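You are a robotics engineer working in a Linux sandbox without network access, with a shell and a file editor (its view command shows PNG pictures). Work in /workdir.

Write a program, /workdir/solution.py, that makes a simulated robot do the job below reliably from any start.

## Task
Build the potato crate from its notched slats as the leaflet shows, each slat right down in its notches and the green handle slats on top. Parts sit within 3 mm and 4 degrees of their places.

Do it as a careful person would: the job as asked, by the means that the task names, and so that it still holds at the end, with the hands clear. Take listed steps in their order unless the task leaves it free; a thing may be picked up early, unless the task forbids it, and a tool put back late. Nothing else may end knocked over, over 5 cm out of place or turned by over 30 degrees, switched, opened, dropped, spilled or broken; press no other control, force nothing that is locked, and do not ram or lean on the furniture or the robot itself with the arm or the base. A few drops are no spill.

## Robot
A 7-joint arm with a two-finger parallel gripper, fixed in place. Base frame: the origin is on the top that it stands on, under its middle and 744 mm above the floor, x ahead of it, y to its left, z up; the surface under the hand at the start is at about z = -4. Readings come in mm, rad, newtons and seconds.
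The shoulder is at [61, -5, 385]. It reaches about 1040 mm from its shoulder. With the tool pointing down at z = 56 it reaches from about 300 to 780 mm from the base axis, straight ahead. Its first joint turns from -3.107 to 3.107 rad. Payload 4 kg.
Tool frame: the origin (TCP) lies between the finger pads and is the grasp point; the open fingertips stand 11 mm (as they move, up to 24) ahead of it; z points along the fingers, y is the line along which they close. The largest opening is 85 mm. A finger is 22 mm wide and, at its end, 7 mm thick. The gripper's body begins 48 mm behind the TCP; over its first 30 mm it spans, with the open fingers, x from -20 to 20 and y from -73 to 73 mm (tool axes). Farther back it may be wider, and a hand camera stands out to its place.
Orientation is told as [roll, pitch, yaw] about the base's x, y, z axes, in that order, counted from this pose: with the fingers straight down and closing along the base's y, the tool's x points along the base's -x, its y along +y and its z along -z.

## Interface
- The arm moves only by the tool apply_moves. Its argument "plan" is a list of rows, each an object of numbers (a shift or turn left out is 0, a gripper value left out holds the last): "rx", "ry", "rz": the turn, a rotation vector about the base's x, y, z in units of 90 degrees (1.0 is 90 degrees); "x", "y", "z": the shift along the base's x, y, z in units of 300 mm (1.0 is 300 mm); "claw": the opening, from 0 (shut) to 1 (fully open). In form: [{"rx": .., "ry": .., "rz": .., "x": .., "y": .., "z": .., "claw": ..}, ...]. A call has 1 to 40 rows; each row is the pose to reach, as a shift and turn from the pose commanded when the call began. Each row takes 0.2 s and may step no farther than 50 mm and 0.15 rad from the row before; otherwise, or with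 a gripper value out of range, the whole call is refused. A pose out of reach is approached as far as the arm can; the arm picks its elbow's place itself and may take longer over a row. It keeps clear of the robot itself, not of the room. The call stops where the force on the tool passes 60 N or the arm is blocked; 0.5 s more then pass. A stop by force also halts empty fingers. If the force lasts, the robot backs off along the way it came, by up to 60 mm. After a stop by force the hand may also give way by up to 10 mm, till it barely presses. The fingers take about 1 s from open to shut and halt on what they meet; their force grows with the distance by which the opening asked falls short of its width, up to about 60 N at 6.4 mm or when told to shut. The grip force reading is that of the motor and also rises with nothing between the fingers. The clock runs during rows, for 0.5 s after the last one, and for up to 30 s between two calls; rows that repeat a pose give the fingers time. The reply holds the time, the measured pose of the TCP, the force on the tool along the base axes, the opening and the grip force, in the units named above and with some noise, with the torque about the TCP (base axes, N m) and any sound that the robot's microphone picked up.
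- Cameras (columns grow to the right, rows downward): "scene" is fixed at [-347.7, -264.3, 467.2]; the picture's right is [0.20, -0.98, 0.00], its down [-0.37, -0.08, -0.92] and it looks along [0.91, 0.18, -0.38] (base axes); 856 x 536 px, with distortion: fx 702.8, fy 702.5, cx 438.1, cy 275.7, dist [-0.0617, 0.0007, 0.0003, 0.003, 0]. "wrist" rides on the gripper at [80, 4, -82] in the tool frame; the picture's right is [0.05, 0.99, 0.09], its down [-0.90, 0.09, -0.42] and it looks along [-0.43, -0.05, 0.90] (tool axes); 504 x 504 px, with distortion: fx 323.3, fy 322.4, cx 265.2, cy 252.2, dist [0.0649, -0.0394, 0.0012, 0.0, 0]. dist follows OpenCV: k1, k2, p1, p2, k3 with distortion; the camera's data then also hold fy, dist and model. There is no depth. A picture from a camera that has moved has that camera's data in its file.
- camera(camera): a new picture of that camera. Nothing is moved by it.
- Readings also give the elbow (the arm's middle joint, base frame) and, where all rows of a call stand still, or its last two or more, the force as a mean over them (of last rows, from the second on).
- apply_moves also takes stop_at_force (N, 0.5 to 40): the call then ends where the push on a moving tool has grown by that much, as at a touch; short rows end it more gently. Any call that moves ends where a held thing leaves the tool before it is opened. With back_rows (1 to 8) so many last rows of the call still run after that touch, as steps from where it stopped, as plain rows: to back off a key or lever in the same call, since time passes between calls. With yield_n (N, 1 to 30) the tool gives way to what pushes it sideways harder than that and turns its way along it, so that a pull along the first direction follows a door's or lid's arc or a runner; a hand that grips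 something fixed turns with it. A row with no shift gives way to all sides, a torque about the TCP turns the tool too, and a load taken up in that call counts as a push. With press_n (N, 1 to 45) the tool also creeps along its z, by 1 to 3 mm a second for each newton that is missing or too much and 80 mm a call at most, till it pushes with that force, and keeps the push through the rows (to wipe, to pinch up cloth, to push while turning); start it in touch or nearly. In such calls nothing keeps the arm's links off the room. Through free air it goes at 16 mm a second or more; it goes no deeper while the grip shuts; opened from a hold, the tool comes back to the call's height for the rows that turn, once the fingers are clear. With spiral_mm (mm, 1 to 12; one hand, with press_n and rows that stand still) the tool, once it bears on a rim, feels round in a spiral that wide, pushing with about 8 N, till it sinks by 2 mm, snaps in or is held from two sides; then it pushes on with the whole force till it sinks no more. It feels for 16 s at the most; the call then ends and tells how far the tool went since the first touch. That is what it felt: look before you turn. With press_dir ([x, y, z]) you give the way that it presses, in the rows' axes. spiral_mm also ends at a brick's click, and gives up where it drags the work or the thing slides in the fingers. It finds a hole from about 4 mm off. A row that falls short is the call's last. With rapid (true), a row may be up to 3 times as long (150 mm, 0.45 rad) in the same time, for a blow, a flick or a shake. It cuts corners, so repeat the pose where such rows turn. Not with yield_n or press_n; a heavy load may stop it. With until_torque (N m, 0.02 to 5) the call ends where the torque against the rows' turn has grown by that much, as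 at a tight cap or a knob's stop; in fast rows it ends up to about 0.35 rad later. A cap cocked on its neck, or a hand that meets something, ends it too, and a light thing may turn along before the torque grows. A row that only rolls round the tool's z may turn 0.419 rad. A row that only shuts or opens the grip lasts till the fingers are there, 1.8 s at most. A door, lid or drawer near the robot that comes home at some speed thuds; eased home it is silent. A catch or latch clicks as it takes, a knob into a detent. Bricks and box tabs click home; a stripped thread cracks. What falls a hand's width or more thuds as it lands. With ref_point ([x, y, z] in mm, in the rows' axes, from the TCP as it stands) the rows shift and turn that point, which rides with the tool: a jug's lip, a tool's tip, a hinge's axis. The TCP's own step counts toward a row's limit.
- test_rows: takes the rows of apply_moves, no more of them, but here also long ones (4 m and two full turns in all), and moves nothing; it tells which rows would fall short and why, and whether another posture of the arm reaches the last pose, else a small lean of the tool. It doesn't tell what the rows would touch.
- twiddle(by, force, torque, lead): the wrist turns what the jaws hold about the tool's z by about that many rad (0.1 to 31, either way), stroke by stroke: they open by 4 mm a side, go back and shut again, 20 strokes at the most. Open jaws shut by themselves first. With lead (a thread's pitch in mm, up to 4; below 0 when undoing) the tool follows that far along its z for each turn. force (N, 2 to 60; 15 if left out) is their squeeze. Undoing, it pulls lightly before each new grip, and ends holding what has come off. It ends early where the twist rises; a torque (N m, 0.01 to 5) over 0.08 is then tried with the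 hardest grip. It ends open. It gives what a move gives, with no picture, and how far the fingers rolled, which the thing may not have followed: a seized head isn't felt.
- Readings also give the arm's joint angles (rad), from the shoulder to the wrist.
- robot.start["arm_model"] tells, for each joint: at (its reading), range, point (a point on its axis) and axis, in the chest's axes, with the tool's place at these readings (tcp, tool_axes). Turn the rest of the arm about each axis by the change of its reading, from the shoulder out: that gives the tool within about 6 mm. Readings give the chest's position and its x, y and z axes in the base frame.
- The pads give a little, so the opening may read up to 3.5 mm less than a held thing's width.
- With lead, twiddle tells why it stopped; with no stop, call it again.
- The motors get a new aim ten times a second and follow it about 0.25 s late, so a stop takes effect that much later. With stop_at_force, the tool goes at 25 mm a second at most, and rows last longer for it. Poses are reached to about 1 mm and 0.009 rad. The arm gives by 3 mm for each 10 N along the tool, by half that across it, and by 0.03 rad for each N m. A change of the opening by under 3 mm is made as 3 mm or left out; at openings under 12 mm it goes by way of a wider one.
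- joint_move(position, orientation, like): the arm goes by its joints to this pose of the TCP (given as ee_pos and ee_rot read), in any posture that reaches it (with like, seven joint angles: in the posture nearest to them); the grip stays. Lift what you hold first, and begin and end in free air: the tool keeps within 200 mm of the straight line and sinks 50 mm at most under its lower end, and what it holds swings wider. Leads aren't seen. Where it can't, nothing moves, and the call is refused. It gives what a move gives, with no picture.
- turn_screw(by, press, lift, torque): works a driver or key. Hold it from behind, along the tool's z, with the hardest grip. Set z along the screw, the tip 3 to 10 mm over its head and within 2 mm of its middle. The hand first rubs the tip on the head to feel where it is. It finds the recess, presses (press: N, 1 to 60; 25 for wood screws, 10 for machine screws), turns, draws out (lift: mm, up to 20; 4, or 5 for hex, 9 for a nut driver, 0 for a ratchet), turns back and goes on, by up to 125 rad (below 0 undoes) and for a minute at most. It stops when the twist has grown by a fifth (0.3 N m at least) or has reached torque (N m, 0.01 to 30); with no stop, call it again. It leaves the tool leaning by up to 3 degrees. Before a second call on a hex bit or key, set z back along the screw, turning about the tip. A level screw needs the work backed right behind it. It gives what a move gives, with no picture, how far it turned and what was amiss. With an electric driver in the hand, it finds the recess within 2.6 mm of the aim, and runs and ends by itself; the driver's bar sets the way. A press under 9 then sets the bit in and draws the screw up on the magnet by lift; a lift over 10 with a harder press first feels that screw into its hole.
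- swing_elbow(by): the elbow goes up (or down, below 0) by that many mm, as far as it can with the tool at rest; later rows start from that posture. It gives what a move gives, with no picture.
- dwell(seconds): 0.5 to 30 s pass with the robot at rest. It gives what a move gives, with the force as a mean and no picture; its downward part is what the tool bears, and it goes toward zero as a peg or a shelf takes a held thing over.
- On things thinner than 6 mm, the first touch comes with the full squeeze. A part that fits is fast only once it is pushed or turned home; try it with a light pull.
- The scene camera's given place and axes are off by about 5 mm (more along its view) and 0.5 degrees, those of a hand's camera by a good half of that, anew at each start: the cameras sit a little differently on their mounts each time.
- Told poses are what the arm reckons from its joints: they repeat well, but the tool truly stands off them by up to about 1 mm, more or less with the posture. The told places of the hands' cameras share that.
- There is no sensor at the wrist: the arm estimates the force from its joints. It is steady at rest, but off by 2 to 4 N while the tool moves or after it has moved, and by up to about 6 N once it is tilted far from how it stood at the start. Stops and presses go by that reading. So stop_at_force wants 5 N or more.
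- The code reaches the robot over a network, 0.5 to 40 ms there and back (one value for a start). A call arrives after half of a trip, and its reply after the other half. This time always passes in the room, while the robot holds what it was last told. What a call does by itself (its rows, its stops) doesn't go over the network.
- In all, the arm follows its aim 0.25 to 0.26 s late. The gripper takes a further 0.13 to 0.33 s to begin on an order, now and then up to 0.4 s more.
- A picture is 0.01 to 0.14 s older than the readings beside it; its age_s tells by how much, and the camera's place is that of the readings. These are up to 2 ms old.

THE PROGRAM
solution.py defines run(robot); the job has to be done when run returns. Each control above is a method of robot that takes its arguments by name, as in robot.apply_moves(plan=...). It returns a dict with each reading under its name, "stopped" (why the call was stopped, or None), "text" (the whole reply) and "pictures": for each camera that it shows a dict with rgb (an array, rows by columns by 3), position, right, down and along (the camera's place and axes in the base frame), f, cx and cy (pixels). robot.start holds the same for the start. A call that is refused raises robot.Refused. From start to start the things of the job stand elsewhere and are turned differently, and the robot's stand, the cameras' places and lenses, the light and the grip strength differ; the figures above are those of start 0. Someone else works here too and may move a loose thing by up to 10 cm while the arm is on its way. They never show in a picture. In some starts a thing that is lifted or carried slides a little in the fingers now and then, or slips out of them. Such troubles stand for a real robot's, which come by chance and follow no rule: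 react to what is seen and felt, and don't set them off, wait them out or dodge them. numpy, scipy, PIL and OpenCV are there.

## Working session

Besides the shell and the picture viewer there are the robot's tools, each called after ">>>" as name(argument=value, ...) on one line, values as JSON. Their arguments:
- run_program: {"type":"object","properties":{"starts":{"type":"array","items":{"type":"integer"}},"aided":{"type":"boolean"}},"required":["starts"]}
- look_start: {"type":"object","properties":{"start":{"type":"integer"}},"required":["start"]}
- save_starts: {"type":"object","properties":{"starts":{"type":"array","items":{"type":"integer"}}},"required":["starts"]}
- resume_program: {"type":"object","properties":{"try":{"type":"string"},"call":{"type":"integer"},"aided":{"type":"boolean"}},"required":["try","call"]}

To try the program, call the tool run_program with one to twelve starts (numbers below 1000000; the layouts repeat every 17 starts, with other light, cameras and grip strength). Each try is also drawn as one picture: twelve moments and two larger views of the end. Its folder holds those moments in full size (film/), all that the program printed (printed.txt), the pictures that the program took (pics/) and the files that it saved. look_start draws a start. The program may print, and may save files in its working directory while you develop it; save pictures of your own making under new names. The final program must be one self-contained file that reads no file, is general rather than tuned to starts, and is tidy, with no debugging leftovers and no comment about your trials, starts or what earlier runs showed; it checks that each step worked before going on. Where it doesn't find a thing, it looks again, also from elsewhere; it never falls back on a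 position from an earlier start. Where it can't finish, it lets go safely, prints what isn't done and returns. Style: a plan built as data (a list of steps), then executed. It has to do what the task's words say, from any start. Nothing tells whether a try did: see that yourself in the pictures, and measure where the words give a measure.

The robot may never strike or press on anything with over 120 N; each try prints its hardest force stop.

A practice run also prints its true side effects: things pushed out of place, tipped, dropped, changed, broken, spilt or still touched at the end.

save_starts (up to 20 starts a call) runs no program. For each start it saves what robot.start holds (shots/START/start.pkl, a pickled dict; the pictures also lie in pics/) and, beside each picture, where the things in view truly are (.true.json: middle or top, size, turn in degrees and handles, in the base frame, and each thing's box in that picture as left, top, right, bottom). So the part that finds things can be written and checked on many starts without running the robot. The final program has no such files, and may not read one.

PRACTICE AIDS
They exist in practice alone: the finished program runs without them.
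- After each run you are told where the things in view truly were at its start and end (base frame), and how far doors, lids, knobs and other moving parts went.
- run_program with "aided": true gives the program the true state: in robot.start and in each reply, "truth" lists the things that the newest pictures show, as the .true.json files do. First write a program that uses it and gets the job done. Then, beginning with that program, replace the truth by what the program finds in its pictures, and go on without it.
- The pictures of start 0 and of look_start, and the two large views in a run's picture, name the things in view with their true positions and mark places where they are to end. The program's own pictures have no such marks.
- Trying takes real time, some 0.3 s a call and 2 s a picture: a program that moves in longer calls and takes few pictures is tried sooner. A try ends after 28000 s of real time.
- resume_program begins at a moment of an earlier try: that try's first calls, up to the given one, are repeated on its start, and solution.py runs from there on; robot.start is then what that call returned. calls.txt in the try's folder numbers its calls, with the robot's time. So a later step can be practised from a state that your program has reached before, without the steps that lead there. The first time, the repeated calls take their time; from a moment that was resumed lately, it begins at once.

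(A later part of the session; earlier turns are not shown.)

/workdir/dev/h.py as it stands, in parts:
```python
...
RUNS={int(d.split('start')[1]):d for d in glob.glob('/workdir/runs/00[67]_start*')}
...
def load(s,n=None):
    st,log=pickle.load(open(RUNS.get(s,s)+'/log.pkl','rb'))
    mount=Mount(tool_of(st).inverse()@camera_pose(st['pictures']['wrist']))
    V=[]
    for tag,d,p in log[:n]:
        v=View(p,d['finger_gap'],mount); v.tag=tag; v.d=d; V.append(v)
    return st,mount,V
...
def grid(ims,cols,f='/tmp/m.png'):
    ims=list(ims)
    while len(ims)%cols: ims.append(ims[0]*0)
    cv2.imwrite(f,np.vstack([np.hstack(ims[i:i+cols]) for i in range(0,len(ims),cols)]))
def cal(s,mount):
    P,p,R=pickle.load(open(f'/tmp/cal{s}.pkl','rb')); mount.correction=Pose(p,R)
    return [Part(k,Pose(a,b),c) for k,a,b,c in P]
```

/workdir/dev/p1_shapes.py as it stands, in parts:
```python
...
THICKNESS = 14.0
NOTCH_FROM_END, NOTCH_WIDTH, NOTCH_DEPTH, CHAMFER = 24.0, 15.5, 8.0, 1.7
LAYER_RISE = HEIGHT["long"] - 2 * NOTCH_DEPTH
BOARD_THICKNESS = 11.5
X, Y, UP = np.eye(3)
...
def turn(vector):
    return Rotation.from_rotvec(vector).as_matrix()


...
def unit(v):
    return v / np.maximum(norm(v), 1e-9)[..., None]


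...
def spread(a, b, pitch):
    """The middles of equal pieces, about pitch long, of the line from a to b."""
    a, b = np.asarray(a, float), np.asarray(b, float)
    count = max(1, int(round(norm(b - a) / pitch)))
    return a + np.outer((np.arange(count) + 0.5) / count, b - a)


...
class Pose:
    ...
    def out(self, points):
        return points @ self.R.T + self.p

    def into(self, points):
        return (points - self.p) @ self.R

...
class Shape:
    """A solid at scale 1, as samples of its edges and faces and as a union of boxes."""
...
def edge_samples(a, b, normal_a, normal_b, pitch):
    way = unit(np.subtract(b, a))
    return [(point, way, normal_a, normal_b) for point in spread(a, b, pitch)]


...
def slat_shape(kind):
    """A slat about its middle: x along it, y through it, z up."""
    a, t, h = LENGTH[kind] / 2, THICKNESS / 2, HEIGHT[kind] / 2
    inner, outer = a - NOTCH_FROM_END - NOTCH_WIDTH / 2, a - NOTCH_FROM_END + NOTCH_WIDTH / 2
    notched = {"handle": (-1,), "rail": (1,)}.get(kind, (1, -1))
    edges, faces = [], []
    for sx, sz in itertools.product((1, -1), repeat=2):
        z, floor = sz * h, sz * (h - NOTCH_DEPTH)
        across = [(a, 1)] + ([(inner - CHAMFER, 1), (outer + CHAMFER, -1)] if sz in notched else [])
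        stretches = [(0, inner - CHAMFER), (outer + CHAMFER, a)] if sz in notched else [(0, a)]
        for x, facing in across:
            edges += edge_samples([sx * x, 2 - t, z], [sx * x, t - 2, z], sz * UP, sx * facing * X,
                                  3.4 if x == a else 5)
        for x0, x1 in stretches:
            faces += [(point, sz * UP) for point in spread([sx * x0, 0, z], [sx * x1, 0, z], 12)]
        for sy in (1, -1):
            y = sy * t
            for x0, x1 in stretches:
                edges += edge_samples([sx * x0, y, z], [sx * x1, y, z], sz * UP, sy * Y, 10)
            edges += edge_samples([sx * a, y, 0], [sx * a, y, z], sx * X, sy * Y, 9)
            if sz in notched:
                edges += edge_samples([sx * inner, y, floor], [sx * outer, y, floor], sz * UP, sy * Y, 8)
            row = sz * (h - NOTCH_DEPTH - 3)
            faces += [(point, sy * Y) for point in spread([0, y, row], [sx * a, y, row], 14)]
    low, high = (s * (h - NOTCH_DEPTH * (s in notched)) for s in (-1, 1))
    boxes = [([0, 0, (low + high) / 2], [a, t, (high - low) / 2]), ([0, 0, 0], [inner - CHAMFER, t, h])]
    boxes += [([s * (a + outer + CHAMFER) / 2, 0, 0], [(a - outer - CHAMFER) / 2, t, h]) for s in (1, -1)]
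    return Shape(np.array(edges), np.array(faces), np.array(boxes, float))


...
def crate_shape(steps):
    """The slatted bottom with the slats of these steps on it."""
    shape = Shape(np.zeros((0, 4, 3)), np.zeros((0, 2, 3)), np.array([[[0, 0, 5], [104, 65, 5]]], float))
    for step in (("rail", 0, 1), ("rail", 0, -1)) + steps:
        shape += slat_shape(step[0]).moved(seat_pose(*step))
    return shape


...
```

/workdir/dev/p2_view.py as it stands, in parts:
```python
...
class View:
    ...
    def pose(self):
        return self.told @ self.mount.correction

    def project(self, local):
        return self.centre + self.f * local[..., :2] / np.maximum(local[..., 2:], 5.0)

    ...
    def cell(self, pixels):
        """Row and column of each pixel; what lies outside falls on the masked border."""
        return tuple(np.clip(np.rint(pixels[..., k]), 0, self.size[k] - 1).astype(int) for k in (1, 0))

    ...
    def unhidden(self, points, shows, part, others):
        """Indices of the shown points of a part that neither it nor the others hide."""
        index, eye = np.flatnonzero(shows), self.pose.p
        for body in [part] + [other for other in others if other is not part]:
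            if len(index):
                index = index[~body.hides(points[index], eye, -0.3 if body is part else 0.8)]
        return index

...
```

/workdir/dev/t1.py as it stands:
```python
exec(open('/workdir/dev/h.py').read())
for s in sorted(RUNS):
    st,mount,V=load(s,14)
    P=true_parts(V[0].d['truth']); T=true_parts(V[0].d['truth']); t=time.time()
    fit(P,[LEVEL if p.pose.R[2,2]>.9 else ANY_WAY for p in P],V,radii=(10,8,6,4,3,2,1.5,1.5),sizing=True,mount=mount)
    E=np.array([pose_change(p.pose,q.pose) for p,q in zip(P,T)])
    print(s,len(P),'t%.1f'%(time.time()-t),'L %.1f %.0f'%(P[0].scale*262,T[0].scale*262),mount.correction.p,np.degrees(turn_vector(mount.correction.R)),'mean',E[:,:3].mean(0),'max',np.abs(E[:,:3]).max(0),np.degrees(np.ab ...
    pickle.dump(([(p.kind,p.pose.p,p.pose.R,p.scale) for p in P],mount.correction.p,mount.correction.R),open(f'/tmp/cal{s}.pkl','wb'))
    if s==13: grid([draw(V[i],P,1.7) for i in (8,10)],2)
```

View /tmp/m.png

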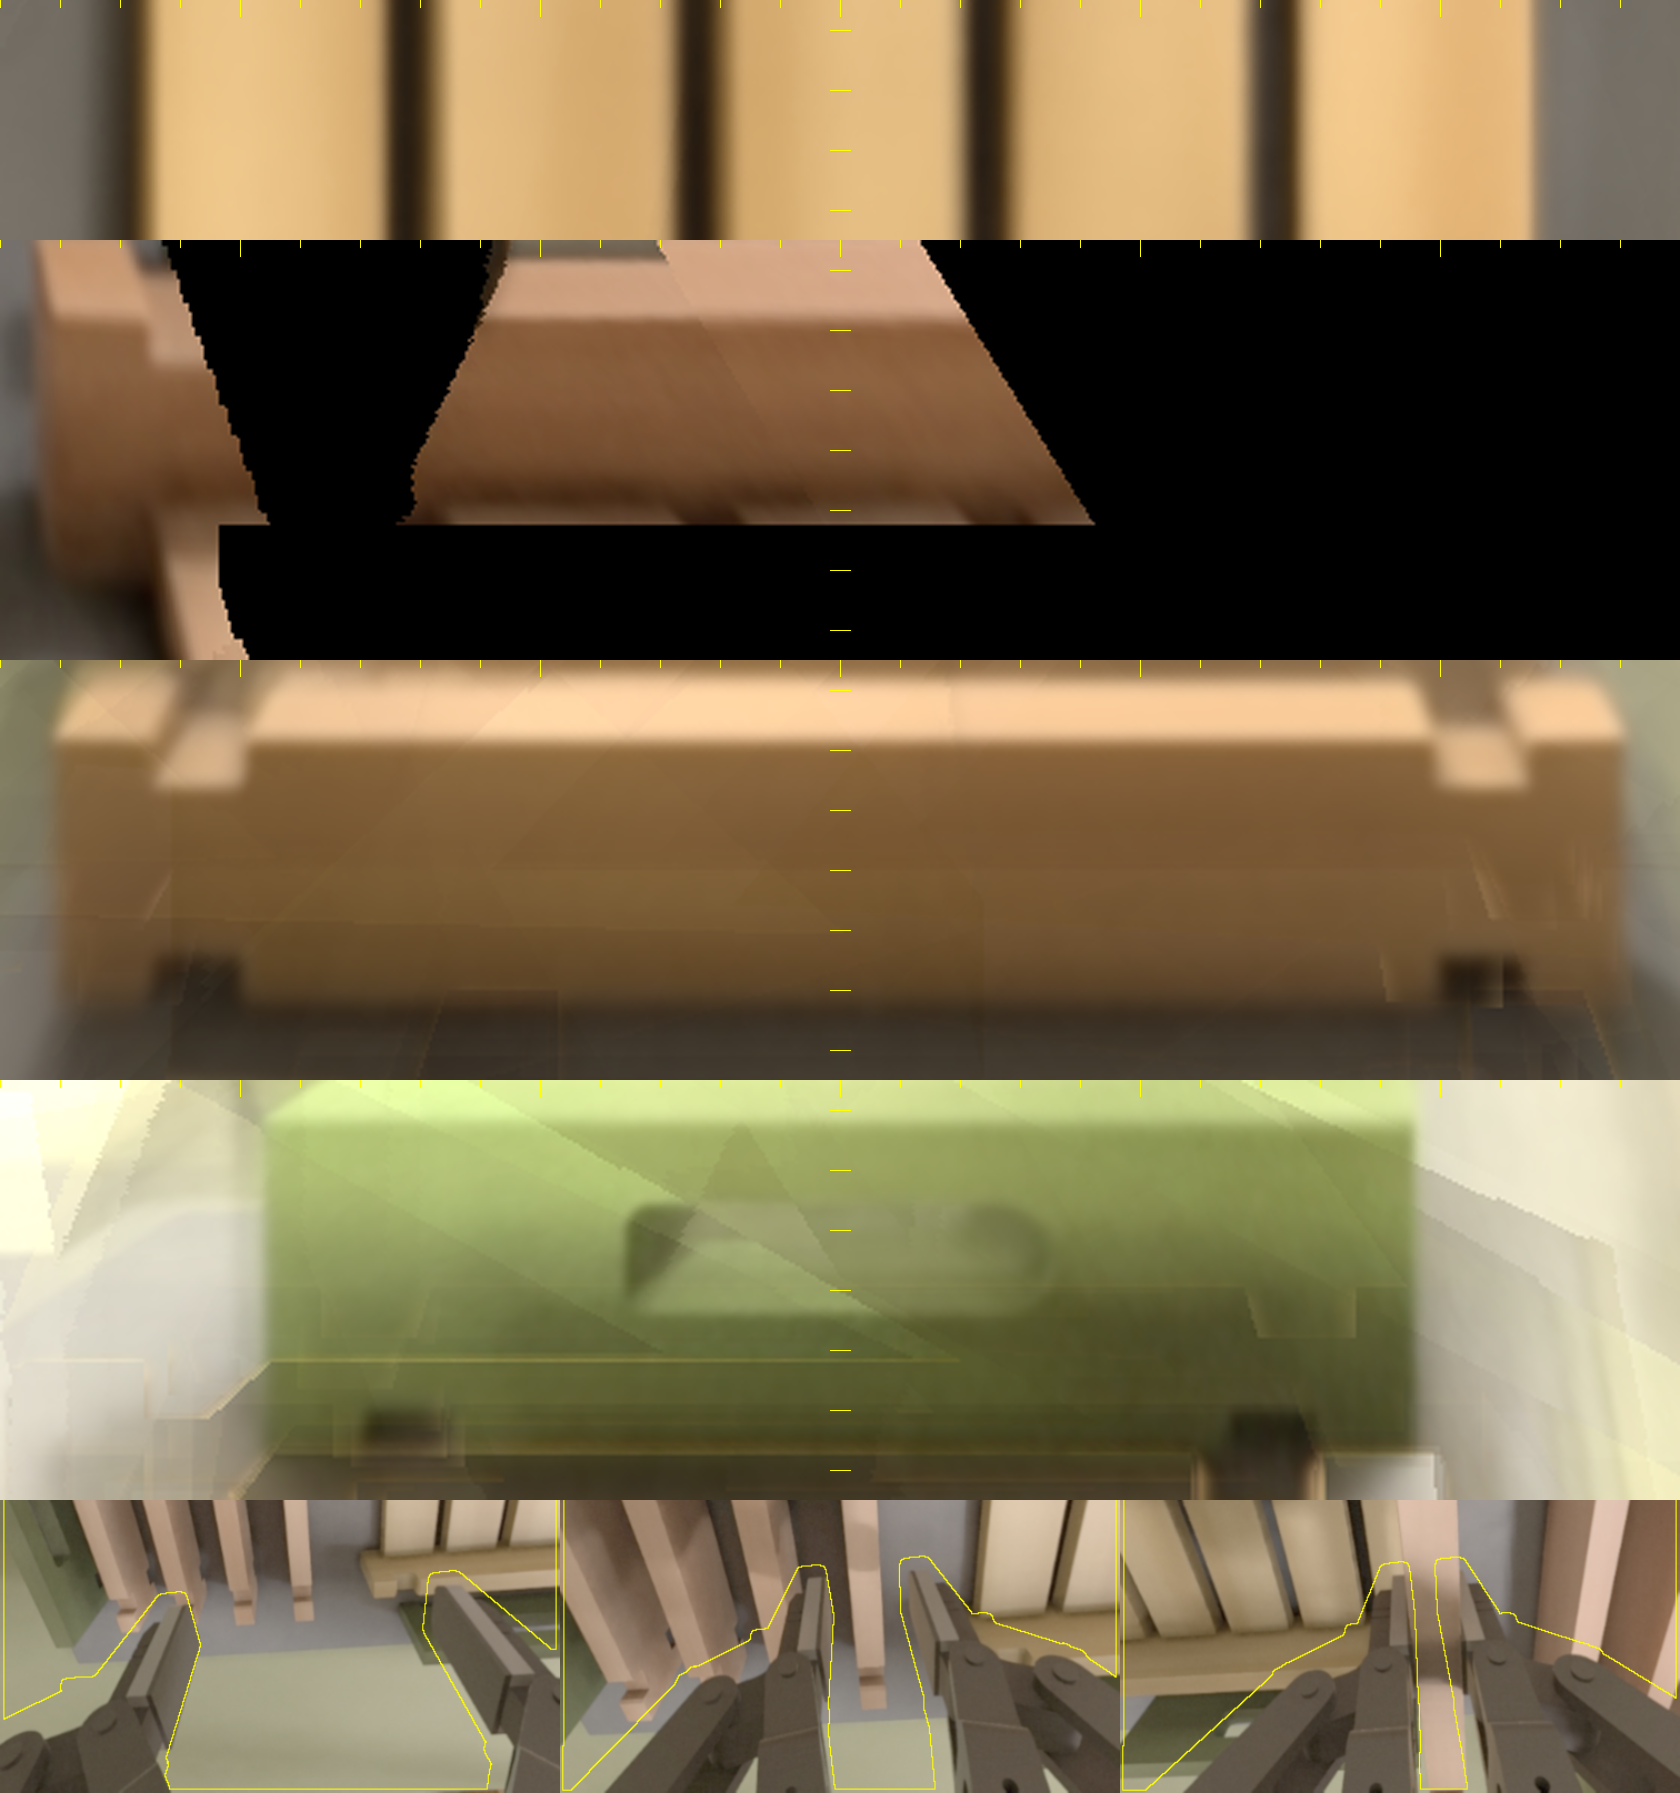

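```bash
cd /workdir; python3 - <<'E'
s=open('dev/p1_shapes.py').read()
s=s.replace("24.0, 15.5, 8.0, 1.7\n","24.0, 15.0, 8.0, 1.5\nSLOT_HALF_LENGTH, SLOT_BOTTOM, SLOT_TOP = 27.0, -4.0, 14.0     # the straight part of a handle's slot\nPLANK_WIDTH, PLANK_PITCH, PLANK_TOP = 40.0, 47.6, 12.5\n")
s=s.replace('''    low, high = (s''','''    if kind == "handle":
        for sy, (z, facing) in itertools.product((1, -1), ((SLOT_BOTTOM, UP), (SLOT_TOP, -UP))):
            edges += edge_samples([-SLOT_HALF_LENGTH, sy * t, z], [SLOT_HALF_LENGTH, sy * t, z], facing, sy * Y, 9)
    low, high = (s''')
s=s.replace('''    shape = Shape(np.zeros((0, 4, 3)), np.zeros((0, 2, 3)), np.array([[[0, 0, 5], [104, 65, 5]]], float))
''','''    edges, faces = [], []
    for x in PLANK_PITCH * np.arange(-2, 3):
        faces += [(point, UP) for point in spread([x, -50, PLANK_TOP], [x, 50, PLANK_TOP], 25)]
        for side in (1, -1):
            rim = x + side * PLANK_WIDTH / 2
            edges += edge_samples([rim, -60, PLANK_TOP], [rim, 60, PLANK_TOP], UP, side * X, 24)
    floor = [[0, 0, PLANK_TOP / 2], [2 * PLANK_PITCH + PLANK_WIDTH / 2, 65, PLANK_TOP / 2]]
    shape = Shape(np.array(edges), np.array(faces), np.array([floor], float))
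''')
open('dev/p1_shapes.py','w').write(s)
E
python3 dev/t1.py | cut -c1-140 | head -7
cat > dev/t3.py <<'E'
exec(open('/workdir/dev/h.py').read())
ims=[]
for s in sorted(RUNS):
    st,mount,V=load(s,14); P=cal(s,mount); S={}
    T={t['name']:t for t in V[0].d['truth']}; b=T.get('crate parts board'); bp=Pose(np.array(b['centre'])+UP*6,turn(UP*np.radians(b['yaw'])))
    for v in V:
        for p in P:
            F=p.shape.faces@p.pose.R.T; W=F[:,0]*p.scale+p.pose.p; px=v.project(v.pose.into(W))
            ok=(v.free[v.cell(px)]>0)&((unit(v.pose.p-W)*F[:,1]).sum(1)>.3)
            i=v.unhidden(W,ok,p,P); S.setdefault('g' if p.kind=='handle' else 'w',[]).append(v.tint[v.cell(px[i])])
        for k,y in (('b',-135),('t',-200)):
            W=bp.out(spread([-350,y,0],[350,y,0],15)); px=v.project(v.pose.into(W)); i=v.unhidden(W,v.free[v.cell(px)]>0,P[0],P); S.setdefault(k,[]).append(v.tint[v.cell(px[i])])
    im=np.full((340,340,3),255,np.uint8)
    for g in np.arange(-.5,1.6,.25):
        c=(0,0,0) if abs(g)<.01 else (220,220,220); cv2.line(im,(int(100+g*200),0),(int(100+g*200),340),c); cv2.line(im,(0,int(280-g*200)),(340,int(280-g*200)),c)
    for k,c in (('w',(0,120,255)),('g',(0,160,0)),('b',(255,0,0)),('t',(255,0,255))):
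        A=np.concatenate(S[k])
        for a in A[::max(1,len(A)//1200)]: cv2.circle(im,(int(100+a[1]*200),int(280-a[2]*200)),1,c if a[0]>np.log(22) else tuple(x//2 for x in c),-1)
    cv2.putText(im,str(s),(5,20),0,.7,(0,0,0),2); ims.append(im)
grid(ims,5)
E
python3 dev/t3.py
```

```text
0 11 t0.7 L 270.4 271 [ 0.99  1.34 -0.2 ] [ 0.02 -0.01 -0.39] mean [ 0.58  0.33 -0.49] max [0.99 0.58 1.02] 0.3
1 11 t0.8 L 260.4 260 [ 3.19 -1.46 -1.57] [-0.11 -0.22  0.24] mean [ 0.75 -1.26 -0.83] max [1.12 1.97 1.63] 0.5
2 11 t0.7 L 254.3 254 [-2.87 -0.62  1.42] [ 0.2  -0.33  0.12] mean [ 0.29  0.11 -0.09] max [0.54 0.73 0.57] 0.1
3 11 t0.7 L 254.8 255 [ 1.43  2.18 -2.88] [ 0.01 -0.05  0.14] mean [ 0.46 -0.11  0.71] max [1.03 0.71 1.45] 0.3
4 11 t0.7 L 265.5 266 [-0.13 -1.15 -1.58] [0.09 0.07 0.08] mean [ 0.    0.16 -2.14] max [0.41 0.55 2.49] 0.5
5 11 t0.7 L 278.6 279 [-1.98  1.83  1.39] [-0.07  0.1  -0.06] mean [ 0.44 -0.69 -0.36] max [0.9  1.31 0.83] 0.4
6 11 t0.7 L 247.1 247 [-2.07  1.34  9.03] [0.07 0.15 0.17] mean [-0.69 -0.45 -1.38] max [1.27 0.81 2.36] 0.2Traceback (most recent call last):
  File "/workdir/dev/t3.py", line 5, in <module>
    T={t['name']:t for t in V[0].d['truth']}; b=T.get('crate parts board'); bp=Pose(np.array(b['centre'])+UP*6,turn(UP*np.radians(b['yaw'])))
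                                                                                             ~^^^^^^^^^^
TypeError: 'NoneType' object is not subscriptable
```

View /tmp/m.png

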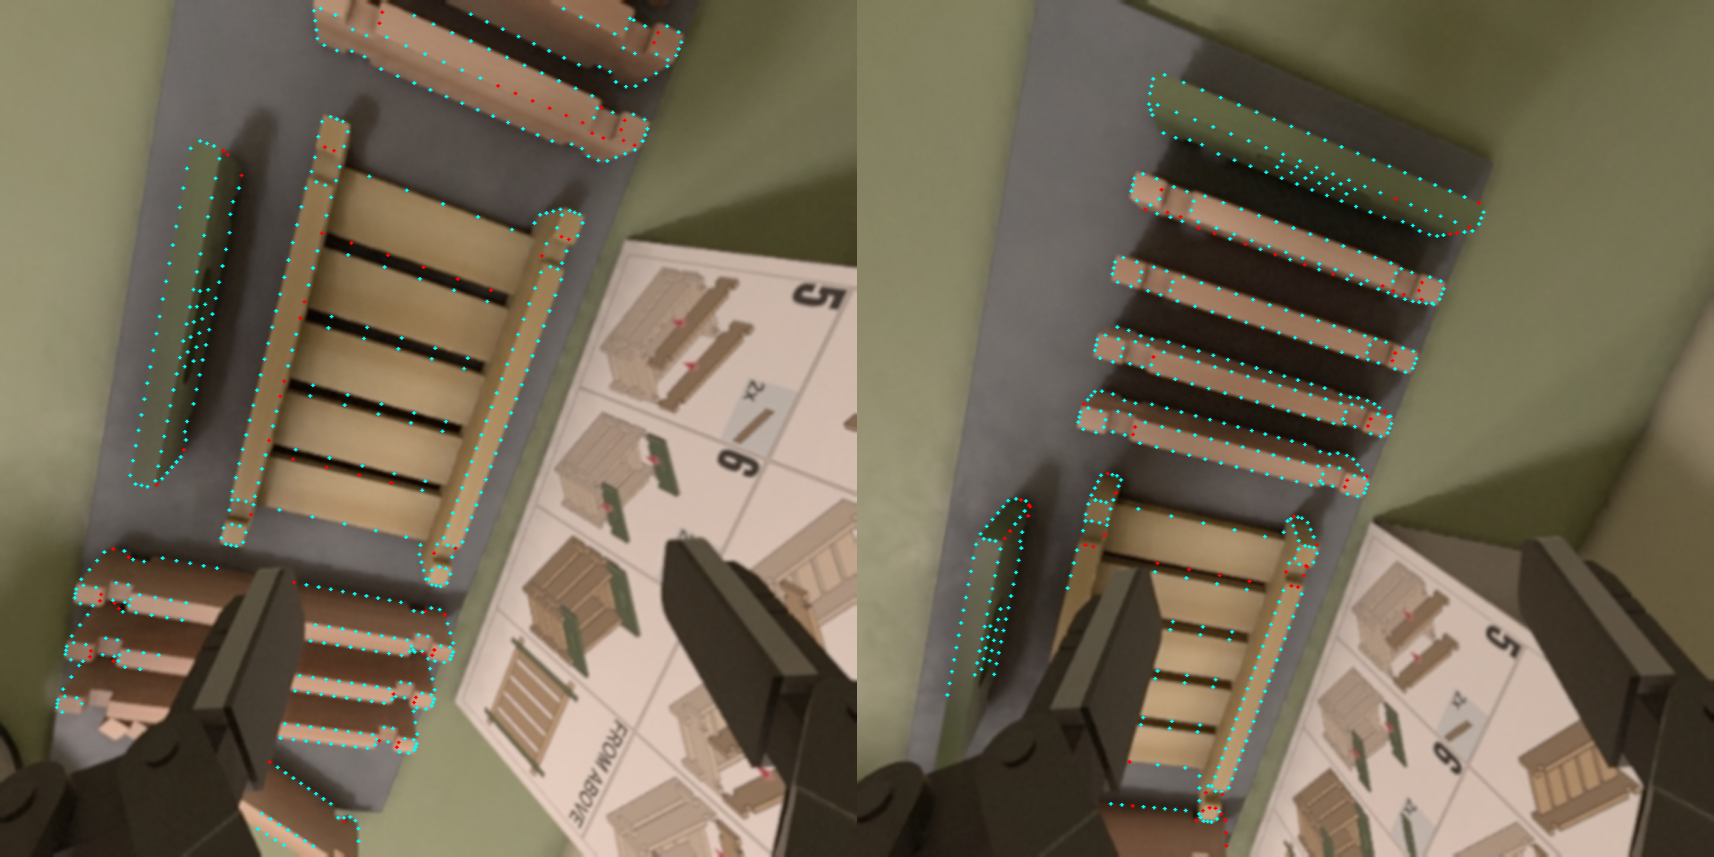

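```bash
cd /workdir; sed -i "s/for t in V\[0\].d\['truth'\]}/for v in V for t in v.d['truth']}/" dev/t3.py; python3 dev/t3.py
```

```text
(no output)
```

View /tmp/m.png

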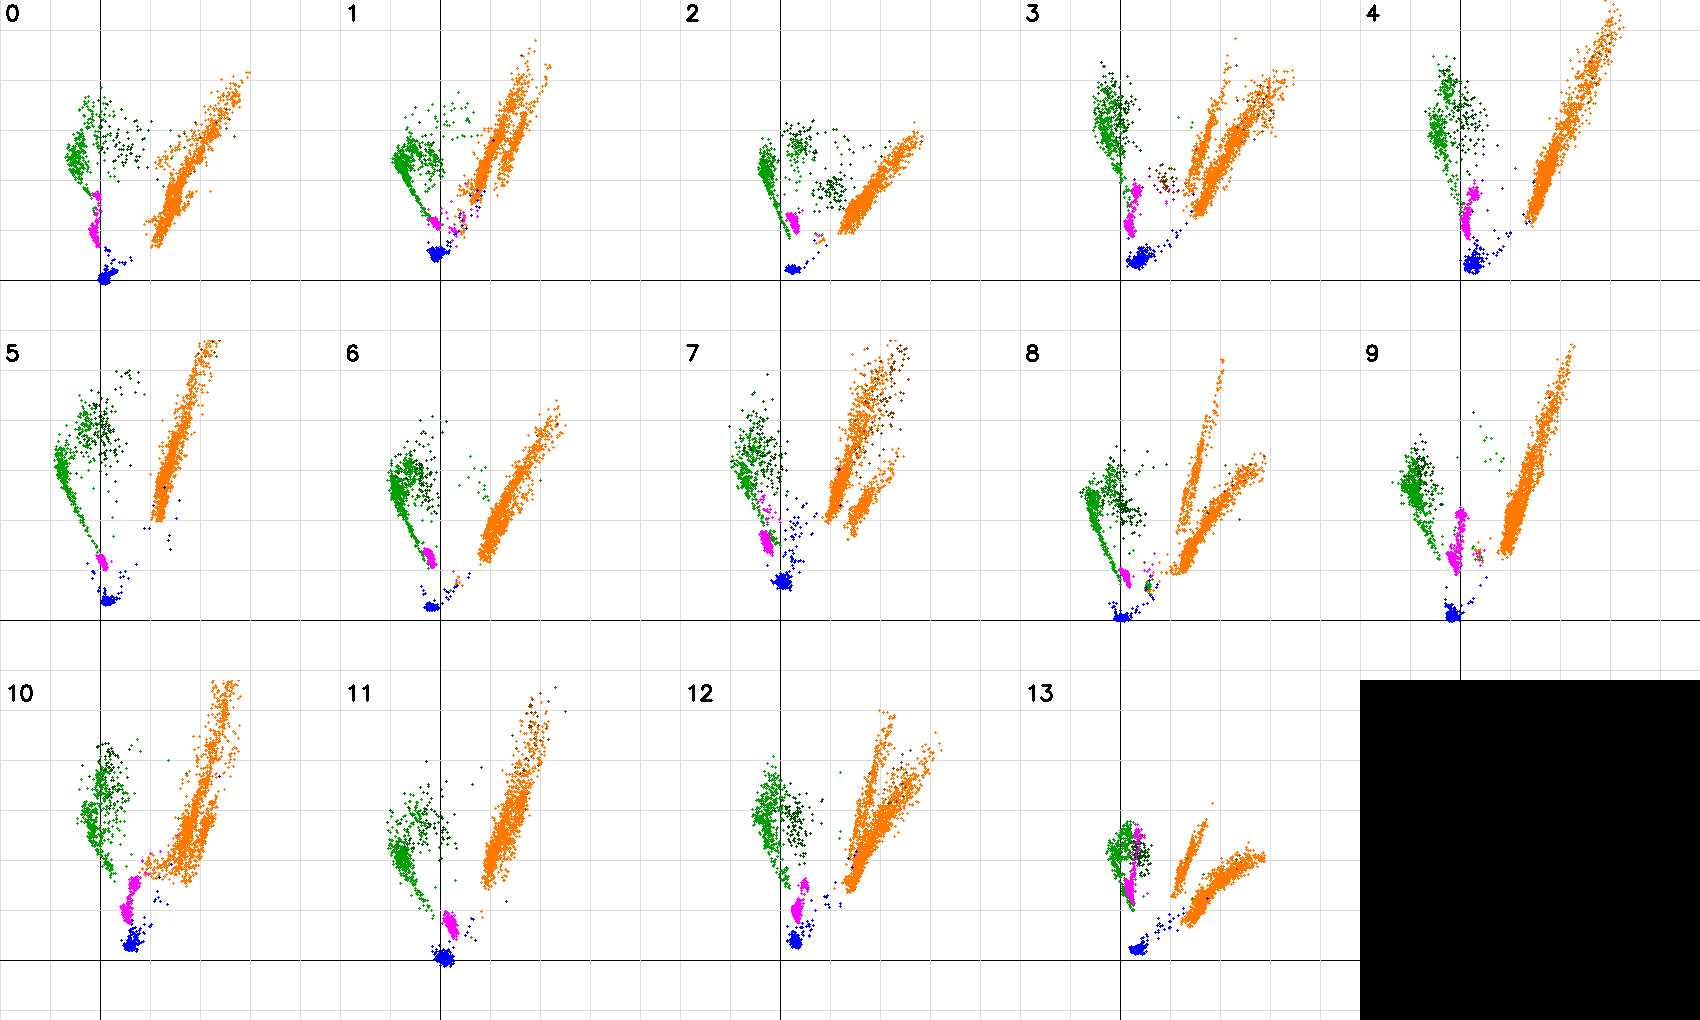

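```bash
cd /workdir && ls -la . dev runs && cat dev/p1_shapes.py
```

```text
.:
total 52
drwxr-xr-x  7 agent agent 4096 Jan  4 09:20 .
drwxr-xr-x 22 root  root  4096 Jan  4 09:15 ..
-rw-r--r--  1 agent agent  593 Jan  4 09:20 camvar.py
drwxr-xr-x  2 agent agent 4096 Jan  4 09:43 dev
-rw-r--r--  1 agent agent  670 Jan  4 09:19 lst.py
-rw-r--r--  1 agent agent  469 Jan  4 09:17 mont.py
drwxr-xr-x  2 agent agent 4096 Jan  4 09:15 pics
drwxr-xr-x 20 agent agent 4096 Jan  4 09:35 runs
drwxr-xr-x 39 agent agent 4096 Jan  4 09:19 shots
-rw-r--r--  1 agent agent 8406 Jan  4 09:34 solution.py
drwxr-xr-x  3 agent agent 4096 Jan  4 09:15 start0

dev:
total 76
drwxr-xr-x 2 agent agent 4096 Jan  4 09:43 .
drwxr-xr-x 7 agent agent 4096 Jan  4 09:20 ..
-rw-r--r-- 1 agent agent 5914 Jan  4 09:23 aided1.py
-rw-r--r-- 1 agent agent 8406 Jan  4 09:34 aided2.py
-rw-r--r-- 1 agent agent 2007 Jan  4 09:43 h.py
-rw-r--r-- 1 agent agent 2016 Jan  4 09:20 mlib.py
-rw-r--r-- 1 agent agent 9609 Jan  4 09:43 p1_shapes.py
-rw-r--r-- 1 agent agent 9071 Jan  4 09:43 p2_view.py
-rw-r--r-- 1 agent agent  934 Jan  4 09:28 plate.py
-rw-r--r-- 1 agent agent  790 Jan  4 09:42 t1.py
-rw-r--r-- 1 agent agent 1849 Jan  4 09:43 t2.py
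-rw-r--r-- 1 agent agent 1399 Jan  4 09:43 t3.py

runs:
total 80
drwxr-xr-x 20 agent agent 4096 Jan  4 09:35 .
drwxr-xr-x  7 agent agent 4096 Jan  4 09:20 ..
drwxr-xr-x  3 agent agent 4096 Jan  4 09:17 002_start2
drwxr-xr-x  4 agent agent 4096 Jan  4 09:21 004_start2
drwxr-xr-x  4 agent agent 4096 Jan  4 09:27 005_start2
drwxr-xr-x  4 agent agent 4096 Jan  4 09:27 005_start8
drwxr-xr-x  4 agent agent 4096 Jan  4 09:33 006_start2
drwxr-xr-x  4 agent agent 4096 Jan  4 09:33 006_start8
drwxr-xr-x  4 agent agent 4096 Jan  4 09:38 007_start0
drwxr-xr-x  4 agent agent 4096 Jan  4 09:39 007_start1
drwxr-xr-x  4 agent agent 4096 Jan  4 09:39 007_start10
drwxr-xr-x  4 agent agent 4096 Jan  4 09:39 007_start11
drwxr-xr-x  4 agent agent 4096 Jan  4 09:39 007_start12
drwxr-xr-x  4 agent agent 4096 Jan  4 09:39 007_start13
drwxr-xr-x  4 agent agent 4096 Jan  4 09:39 007_start3
drwxr-xr-x  4 agent agent 4096 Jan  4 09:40 007_start4
drwxr-xr-x  4 agent agent 4096 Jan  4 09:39 007_start5
drwxr-xr-x  4 agent agent 4096 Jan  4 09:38 007_start6
drwxr-xr-x  4 agent agent 4096 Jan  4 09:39 007_start7
drwxr-xr-x  4 agent agent 4096 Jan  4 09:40 007_start9
"""Builds the potato crate from its notched slats.

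The hand camera finds the parts by fitting their edges in several pictures. Each slat is taken by
its faces, measured in the hand, lowered into its notches and checked there. A slat that has fallen
over is stood on its end and taken anew. Lengths are in mm, angles in rad, places in the base frame.
"""
import itertools
from dataclasses import dataclass, replace
from functools import lru_cache

import cv2
import numpy as np
from scipy.spatial.transform import Rotation

# The leaflet's steps: (kind of slat, layer, side of the crate).
PLAN = [(kind, layer, side)
        for layer, kind in enumerate(["short", "long", "short", "long", "handle"], start=1)
        for side in (1, -1)]

# The kit's proportions; its true scale is measured at each start.
LENGTH = {"long": 262.0, "short": 192.0, "handle": 192.0, "rail": 262.0}
HEIGHT = {"long": 44.0, "short": 44.0, "handle": 56.0, "rail": 44.0}
THICKNESS = 14.0
NOTCH_FROM_END, NOTCH_WIDTH, NOTCH_DEPTH, CHAMFER = 24.0, 15.0, 8.0, 1.5
SLOT_HALF_LENGTH, SLOT_BOTTOM, SLOT_TOP = 27.0, -4.0, 14.0     # the straight part of a handle's slot
PLANK_WIDTH, PLANK_PITCH, PLANK_TOP = 40.0, 47.6, 12.5
LAYER_RISE = HEIGHT["long"] - 2 * NOTCH_DEPTH
BOARD_THICKNESS = 11.5

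X, Y, UP = np.eye(3)
FLAT = np.array([1.0, 1.0, 0.0])
CORNERS = np.array(list(itertools.product((-1.0, 1.0), repeat=3)))


class GiveUp(Exception):
    """The job cannot be finished."""


# ---------------------------------------------------------------- geometry

def turn(vector):
    return Rotation.from_rotvec(vector).as_matrix()


def turn_vector(matrix):
    return Rotation.from_matrix(matrix).as_rotvec()


def norm(v):
    return np.linalg.norm(v, axis=-1)


def unit(v):
    return v / np.maximum(norm(v), 1e-9)[..., None]


def wrap(angle):
    return (angle + np.pi) % (2 * np.pi) - np.pi


def bearing(v):
    return np.arctan2(v[1], v[0])


def compass(angle):
    return np.array([np.cos(angle), np.sin(angle), 0.0])


def spread(a, b, pitch):
    """The middles of equal pieces, about pitch long, of the line from a to b."""
    a, b = np.asarray(a, float), np.asarray(b, float)
    count = max(1, int(round(norm(b - a) / pitch)))
    return a + np.outer((np.arange(count) + 0.5) / count, b - a)


@dataclass(frozen=True, eq=False)
class Pose:
    p: np.ndarray
    R: np.ndarray

    def __matmul__(self, other):
        return Pose(self.p + self.R @ other.p, self.R @ other.R)

    def inverse(self):
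        return Pose(-self.R.T @ self.p, self.R.T)

    def out(self, points):
        return points @ self.R.T + self.p

    def into(self, points):
        return (points - self.p) @ self.R

    def shifted(self, by):
        return Pose(self.p + by, self.R)

    def turned(self, vector):
        return Pose(self.p, turn(vector) @ self.R)


ORIGIN = Pose(np.zeros(3), np.eye(3))


@dataclass(frozen=True, eq=False)
class Shape:
    """A solid at scale 1, as samples of its edges and faces and as a union of boxes."""
    edges: np.ndarray   # point, direction, the normals of the two faces that meet there
    faces: np.ndarray   # point, normal
    boxes: np.ndarray   # middle, half sizes

    def moved(self, pose):
        edges, faces, boxes = (a @ pose.R.T for a in (self.edges, self.faces, self.boxes))
        for array in (edges, faces, boxes):
            array[:, 0] += pose.p
        boxes[:, 1] = np.abs(boxes[:, 1])
        return Shape(edges, faces, boxes)

    def __add__(self, other):
        return Shape(np.concatenate([self.edges, other.edges]), np.concatenate([self.faces, other.faces]),
                     np.concatenate([self.boxes, other.boxes]))


def edge_samples(a, b, normal_a, normal_b, pitch):
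    way = unit(np.subtract(b, a))
    return [(point, way, normal_a, normal_b) for point in spread(a, b, pitch)]


@lru_cache(None)
def slat_shape(kind):
    """A slat about its middle: x along it, y through it, z up."""
    a, t, h = LENGTH[kind] / 2, THICKNESS / 2, HEIGHT[kind] / 2
    inner, outer = a - NOTCH_FROM_END - NOTCH_WIDTH / 2, a - NOTCH_FROM_END + NOTCH_WIDTH / 2
    notched = {"handle": (-1,), "rail": (1,)}.get(kind, (1, -1))
    edges, faces = [], []
    for sx, sz in itertools.product((1, -1), repeat=2):
        z, floor = sz * h, sz * (h - NOTCH_DEPTH)
        across = [(a, 1)] + ([(inner - CHAMFER, 1), (outer + CHAMFER, -1)] if sz in notched else [])
        stretches = [(0, inner - CHAMFER), (outer + CHAMFER, a)] if sz in notched else [(0, a)]
        for x, facing in across:
            edges += edge_samples([sx * x, 2 - t, z], [sx * x, t - 2, z], sz * UP, sx * facing * X,
                                  3.4 if x == a else 5)
        for x0, x1 in stretches:
            faces += [(point, sz * UP) for point in spread([sx * x0, 0, z], [sx * x1, 0, z], 12)]
        for sy in (1, -1):
            y = sy * t
            for x0, x1 in stretches:
                edges += edge_samples([sx * x0, y, z], [sx * x1, y, z], sz * UP, sy * Y, 10)
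            edges += edge_samples([sx * a, y, 0], [sx * a, y, z], sx * X, sy * Y, 9)
            if sz in notched:
                edges += edge_samples([sx * inner, y, floor], [sx * outer, y, floor], sz * UP, sy * Y, 8)
            row = sz * (h - NOTCH_DEPTH - 3)
            faces += [(point, sy * Y) for point in spread([0, y, row], [sx * a, y, row], 14)]
    if kind == "handle":
        for sy, (z, facing) in itertools.product((1, -1), ((SLOT_BOTTOM, UP), (SLOT_TOP, -UP))):
            edges += edge_samples([-SLOT_HALF_LENGTH, sy * t, z], [SLOT_HALF_LENGTH, sy * t, z], facing, sy * Y, 9)
    low, high = (s * (h - NOTCH_DEPTH * (s in notched)) for s in (-1, 1))
    boxes = [([0, 0, (low + high) / 2], [a, t, (high - low) / 2]), ([0, 0, 0], [inner - CHAMFER, t, h])]
    boxes += [([s * (a + outer + CHAMFER) / 2, 0, 0], [(a - outer - CHAMFER) / 2, t, h]) for s in (1, -1)]
    return Shape(np.array(edges), np.array(faces), np.array(boxes, float))


def seat_pose(kind, layer, side, scale=1.0):
    """A slat's place in the crate, whose origin is the middle of its underside."""
    rise = (layer * LAYER_RISE + HEIGHT[kind] / 2) * UP
    if layer % 2:
        return Pose(scale * (side * (LENGTH["long"] / 2 - NOTCH_FROM_END) * X + rise), turn(UP * np.pi / 2))
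    return Pose(scale * (side * (LENGTH["short"] / 2 - NOTCH_FROM_END) * Y + rise), np.eye(3))


@lru_cache(None)
def crate_shape(steps):
    """The slatted bottom with the slats of these steps on it."""
    edges, faces = [], []
    for x in PLANK_PITCH * np.arange(-2, 3):
        faces += [(point, UP) for point in spread([x, -50, PLANK_TOP], [x, 50, PLANK_TOP], 25)]
        for side in (1, -1):
            rim = x + side * PLANK_WIDTH / 2
            edges += edge_samples([rim, -60, PLANK_TOP], [rim, 60, PLANK_TOP], UP, side * X, 24)
    floor = [[0, 0, PLANK_TOP / 2], [2 * PLANK_PITCH + PLANK_WIDTH / 2, 65, PLANK_TOP / 2]]
    shape = Shape(np.array(edges), np.array(faces), np.array([floor], float))
    for step in (("rail", 0, 1), ("rail", 0, -1)) + steps:
        shape += slat_shape(step[0]).moved(seat_pose(*step))
    return shape


@dataclass(eq=False)
class Part:
    kind: str
    pose: Pose
    scale: float
    steps: tuple = ()   # for the crate: what has been built on it

    @property
    def shape(self):
        return crate_shape(self.steps) if self.kind == "crate" else slat_shape(self.kind)

    @property
    def half(self):
        return self.scale / 2 * np.array([LENGTH[self.kind], THICKNESS, HEIGHT[self.kind]])

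    def corners(self):
        return self.pose.out(CORNERS * self.half)

    def skin(self):
        return self.pose.out(self.scale * np.concatenate([self.shape.edges[:, 0], self.shape.faces[:, 0]]))

    def distance(self, points):
        """How far points are from the part; below zero inside it."""
        boxes = self.shape.boxes * self.scale
        beyond = np.abs(self.pose.into(points)[..., None, :] - boxes[:, 0]) - boxes[:, 1]
        return (norm(np.maximum(beyond, 0)) + np.minimum(beyond.max(-1), 0)).min(-1)

    def hides(self, points, eye, margin):
        """Which points the part, grown by margin, hides from the eye."""
        boxes = self.shape.boxes * self.scale
        eye = self.pose.into(eye)
        rays = self.pose.into(points) - eye
        enter, leave = 0.0, 1.0
        for axis in range(3):
            inverse = 1 / (rays[:, axis, None] + 1e-9)
            middle = (boxes[:, 0, axis] - eye[axis]) * inverse
            reach = (boxes[:, 1, axis] + margin) * np.abs(inverse)
            enter, leave = np.maximum(enter, middle - reach), np.minimum(leave, middle + reach)
        return (enter < leave).any(1)


def fingertip_reach(gap):
    """How far the fingertips stand ahead of the TCP: they swing on links 57.5 long."""
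    return np.sqrt(57.5 ** 2 - (gap / 2 - 5.7) ** 2) - 33.2


def hand_outline(gap):
    """Fingers, links and palm as (half width in x, convex outline in y and z) in the tool frame."""
    g, tip = gap / 2, fingertip_reach(gap)
    finger = [(11, [(g, tip), (g + 7, tip), (g + 9, tip - 20), (g + 14, tip - 38), (g, tip - 38)]),
              (14, [(g, tip - 38), (g + 14, tip - 36), (g + 31, tip - 47), (g + 31, tip - 56), (g, tip - 50)]),
              (20, [(g + 1, tip - 40), (g + 13, tip - 40), (20, -80), (6, -80)]),
              (14, [(g + 18, tip - 50), (g + 29, tip - 45), (62 + gap / 8, -58 - gap / 4), (64, -92), (20, -92)])]
    pieces = [(width, np.array(outline) * [side, 1]) for width, outline in finger for side in (1, -1)]
    return pieces + [(32, np.array([(-30, -64), (30, -64), (42, -90), (-42, -90)], float))]
```

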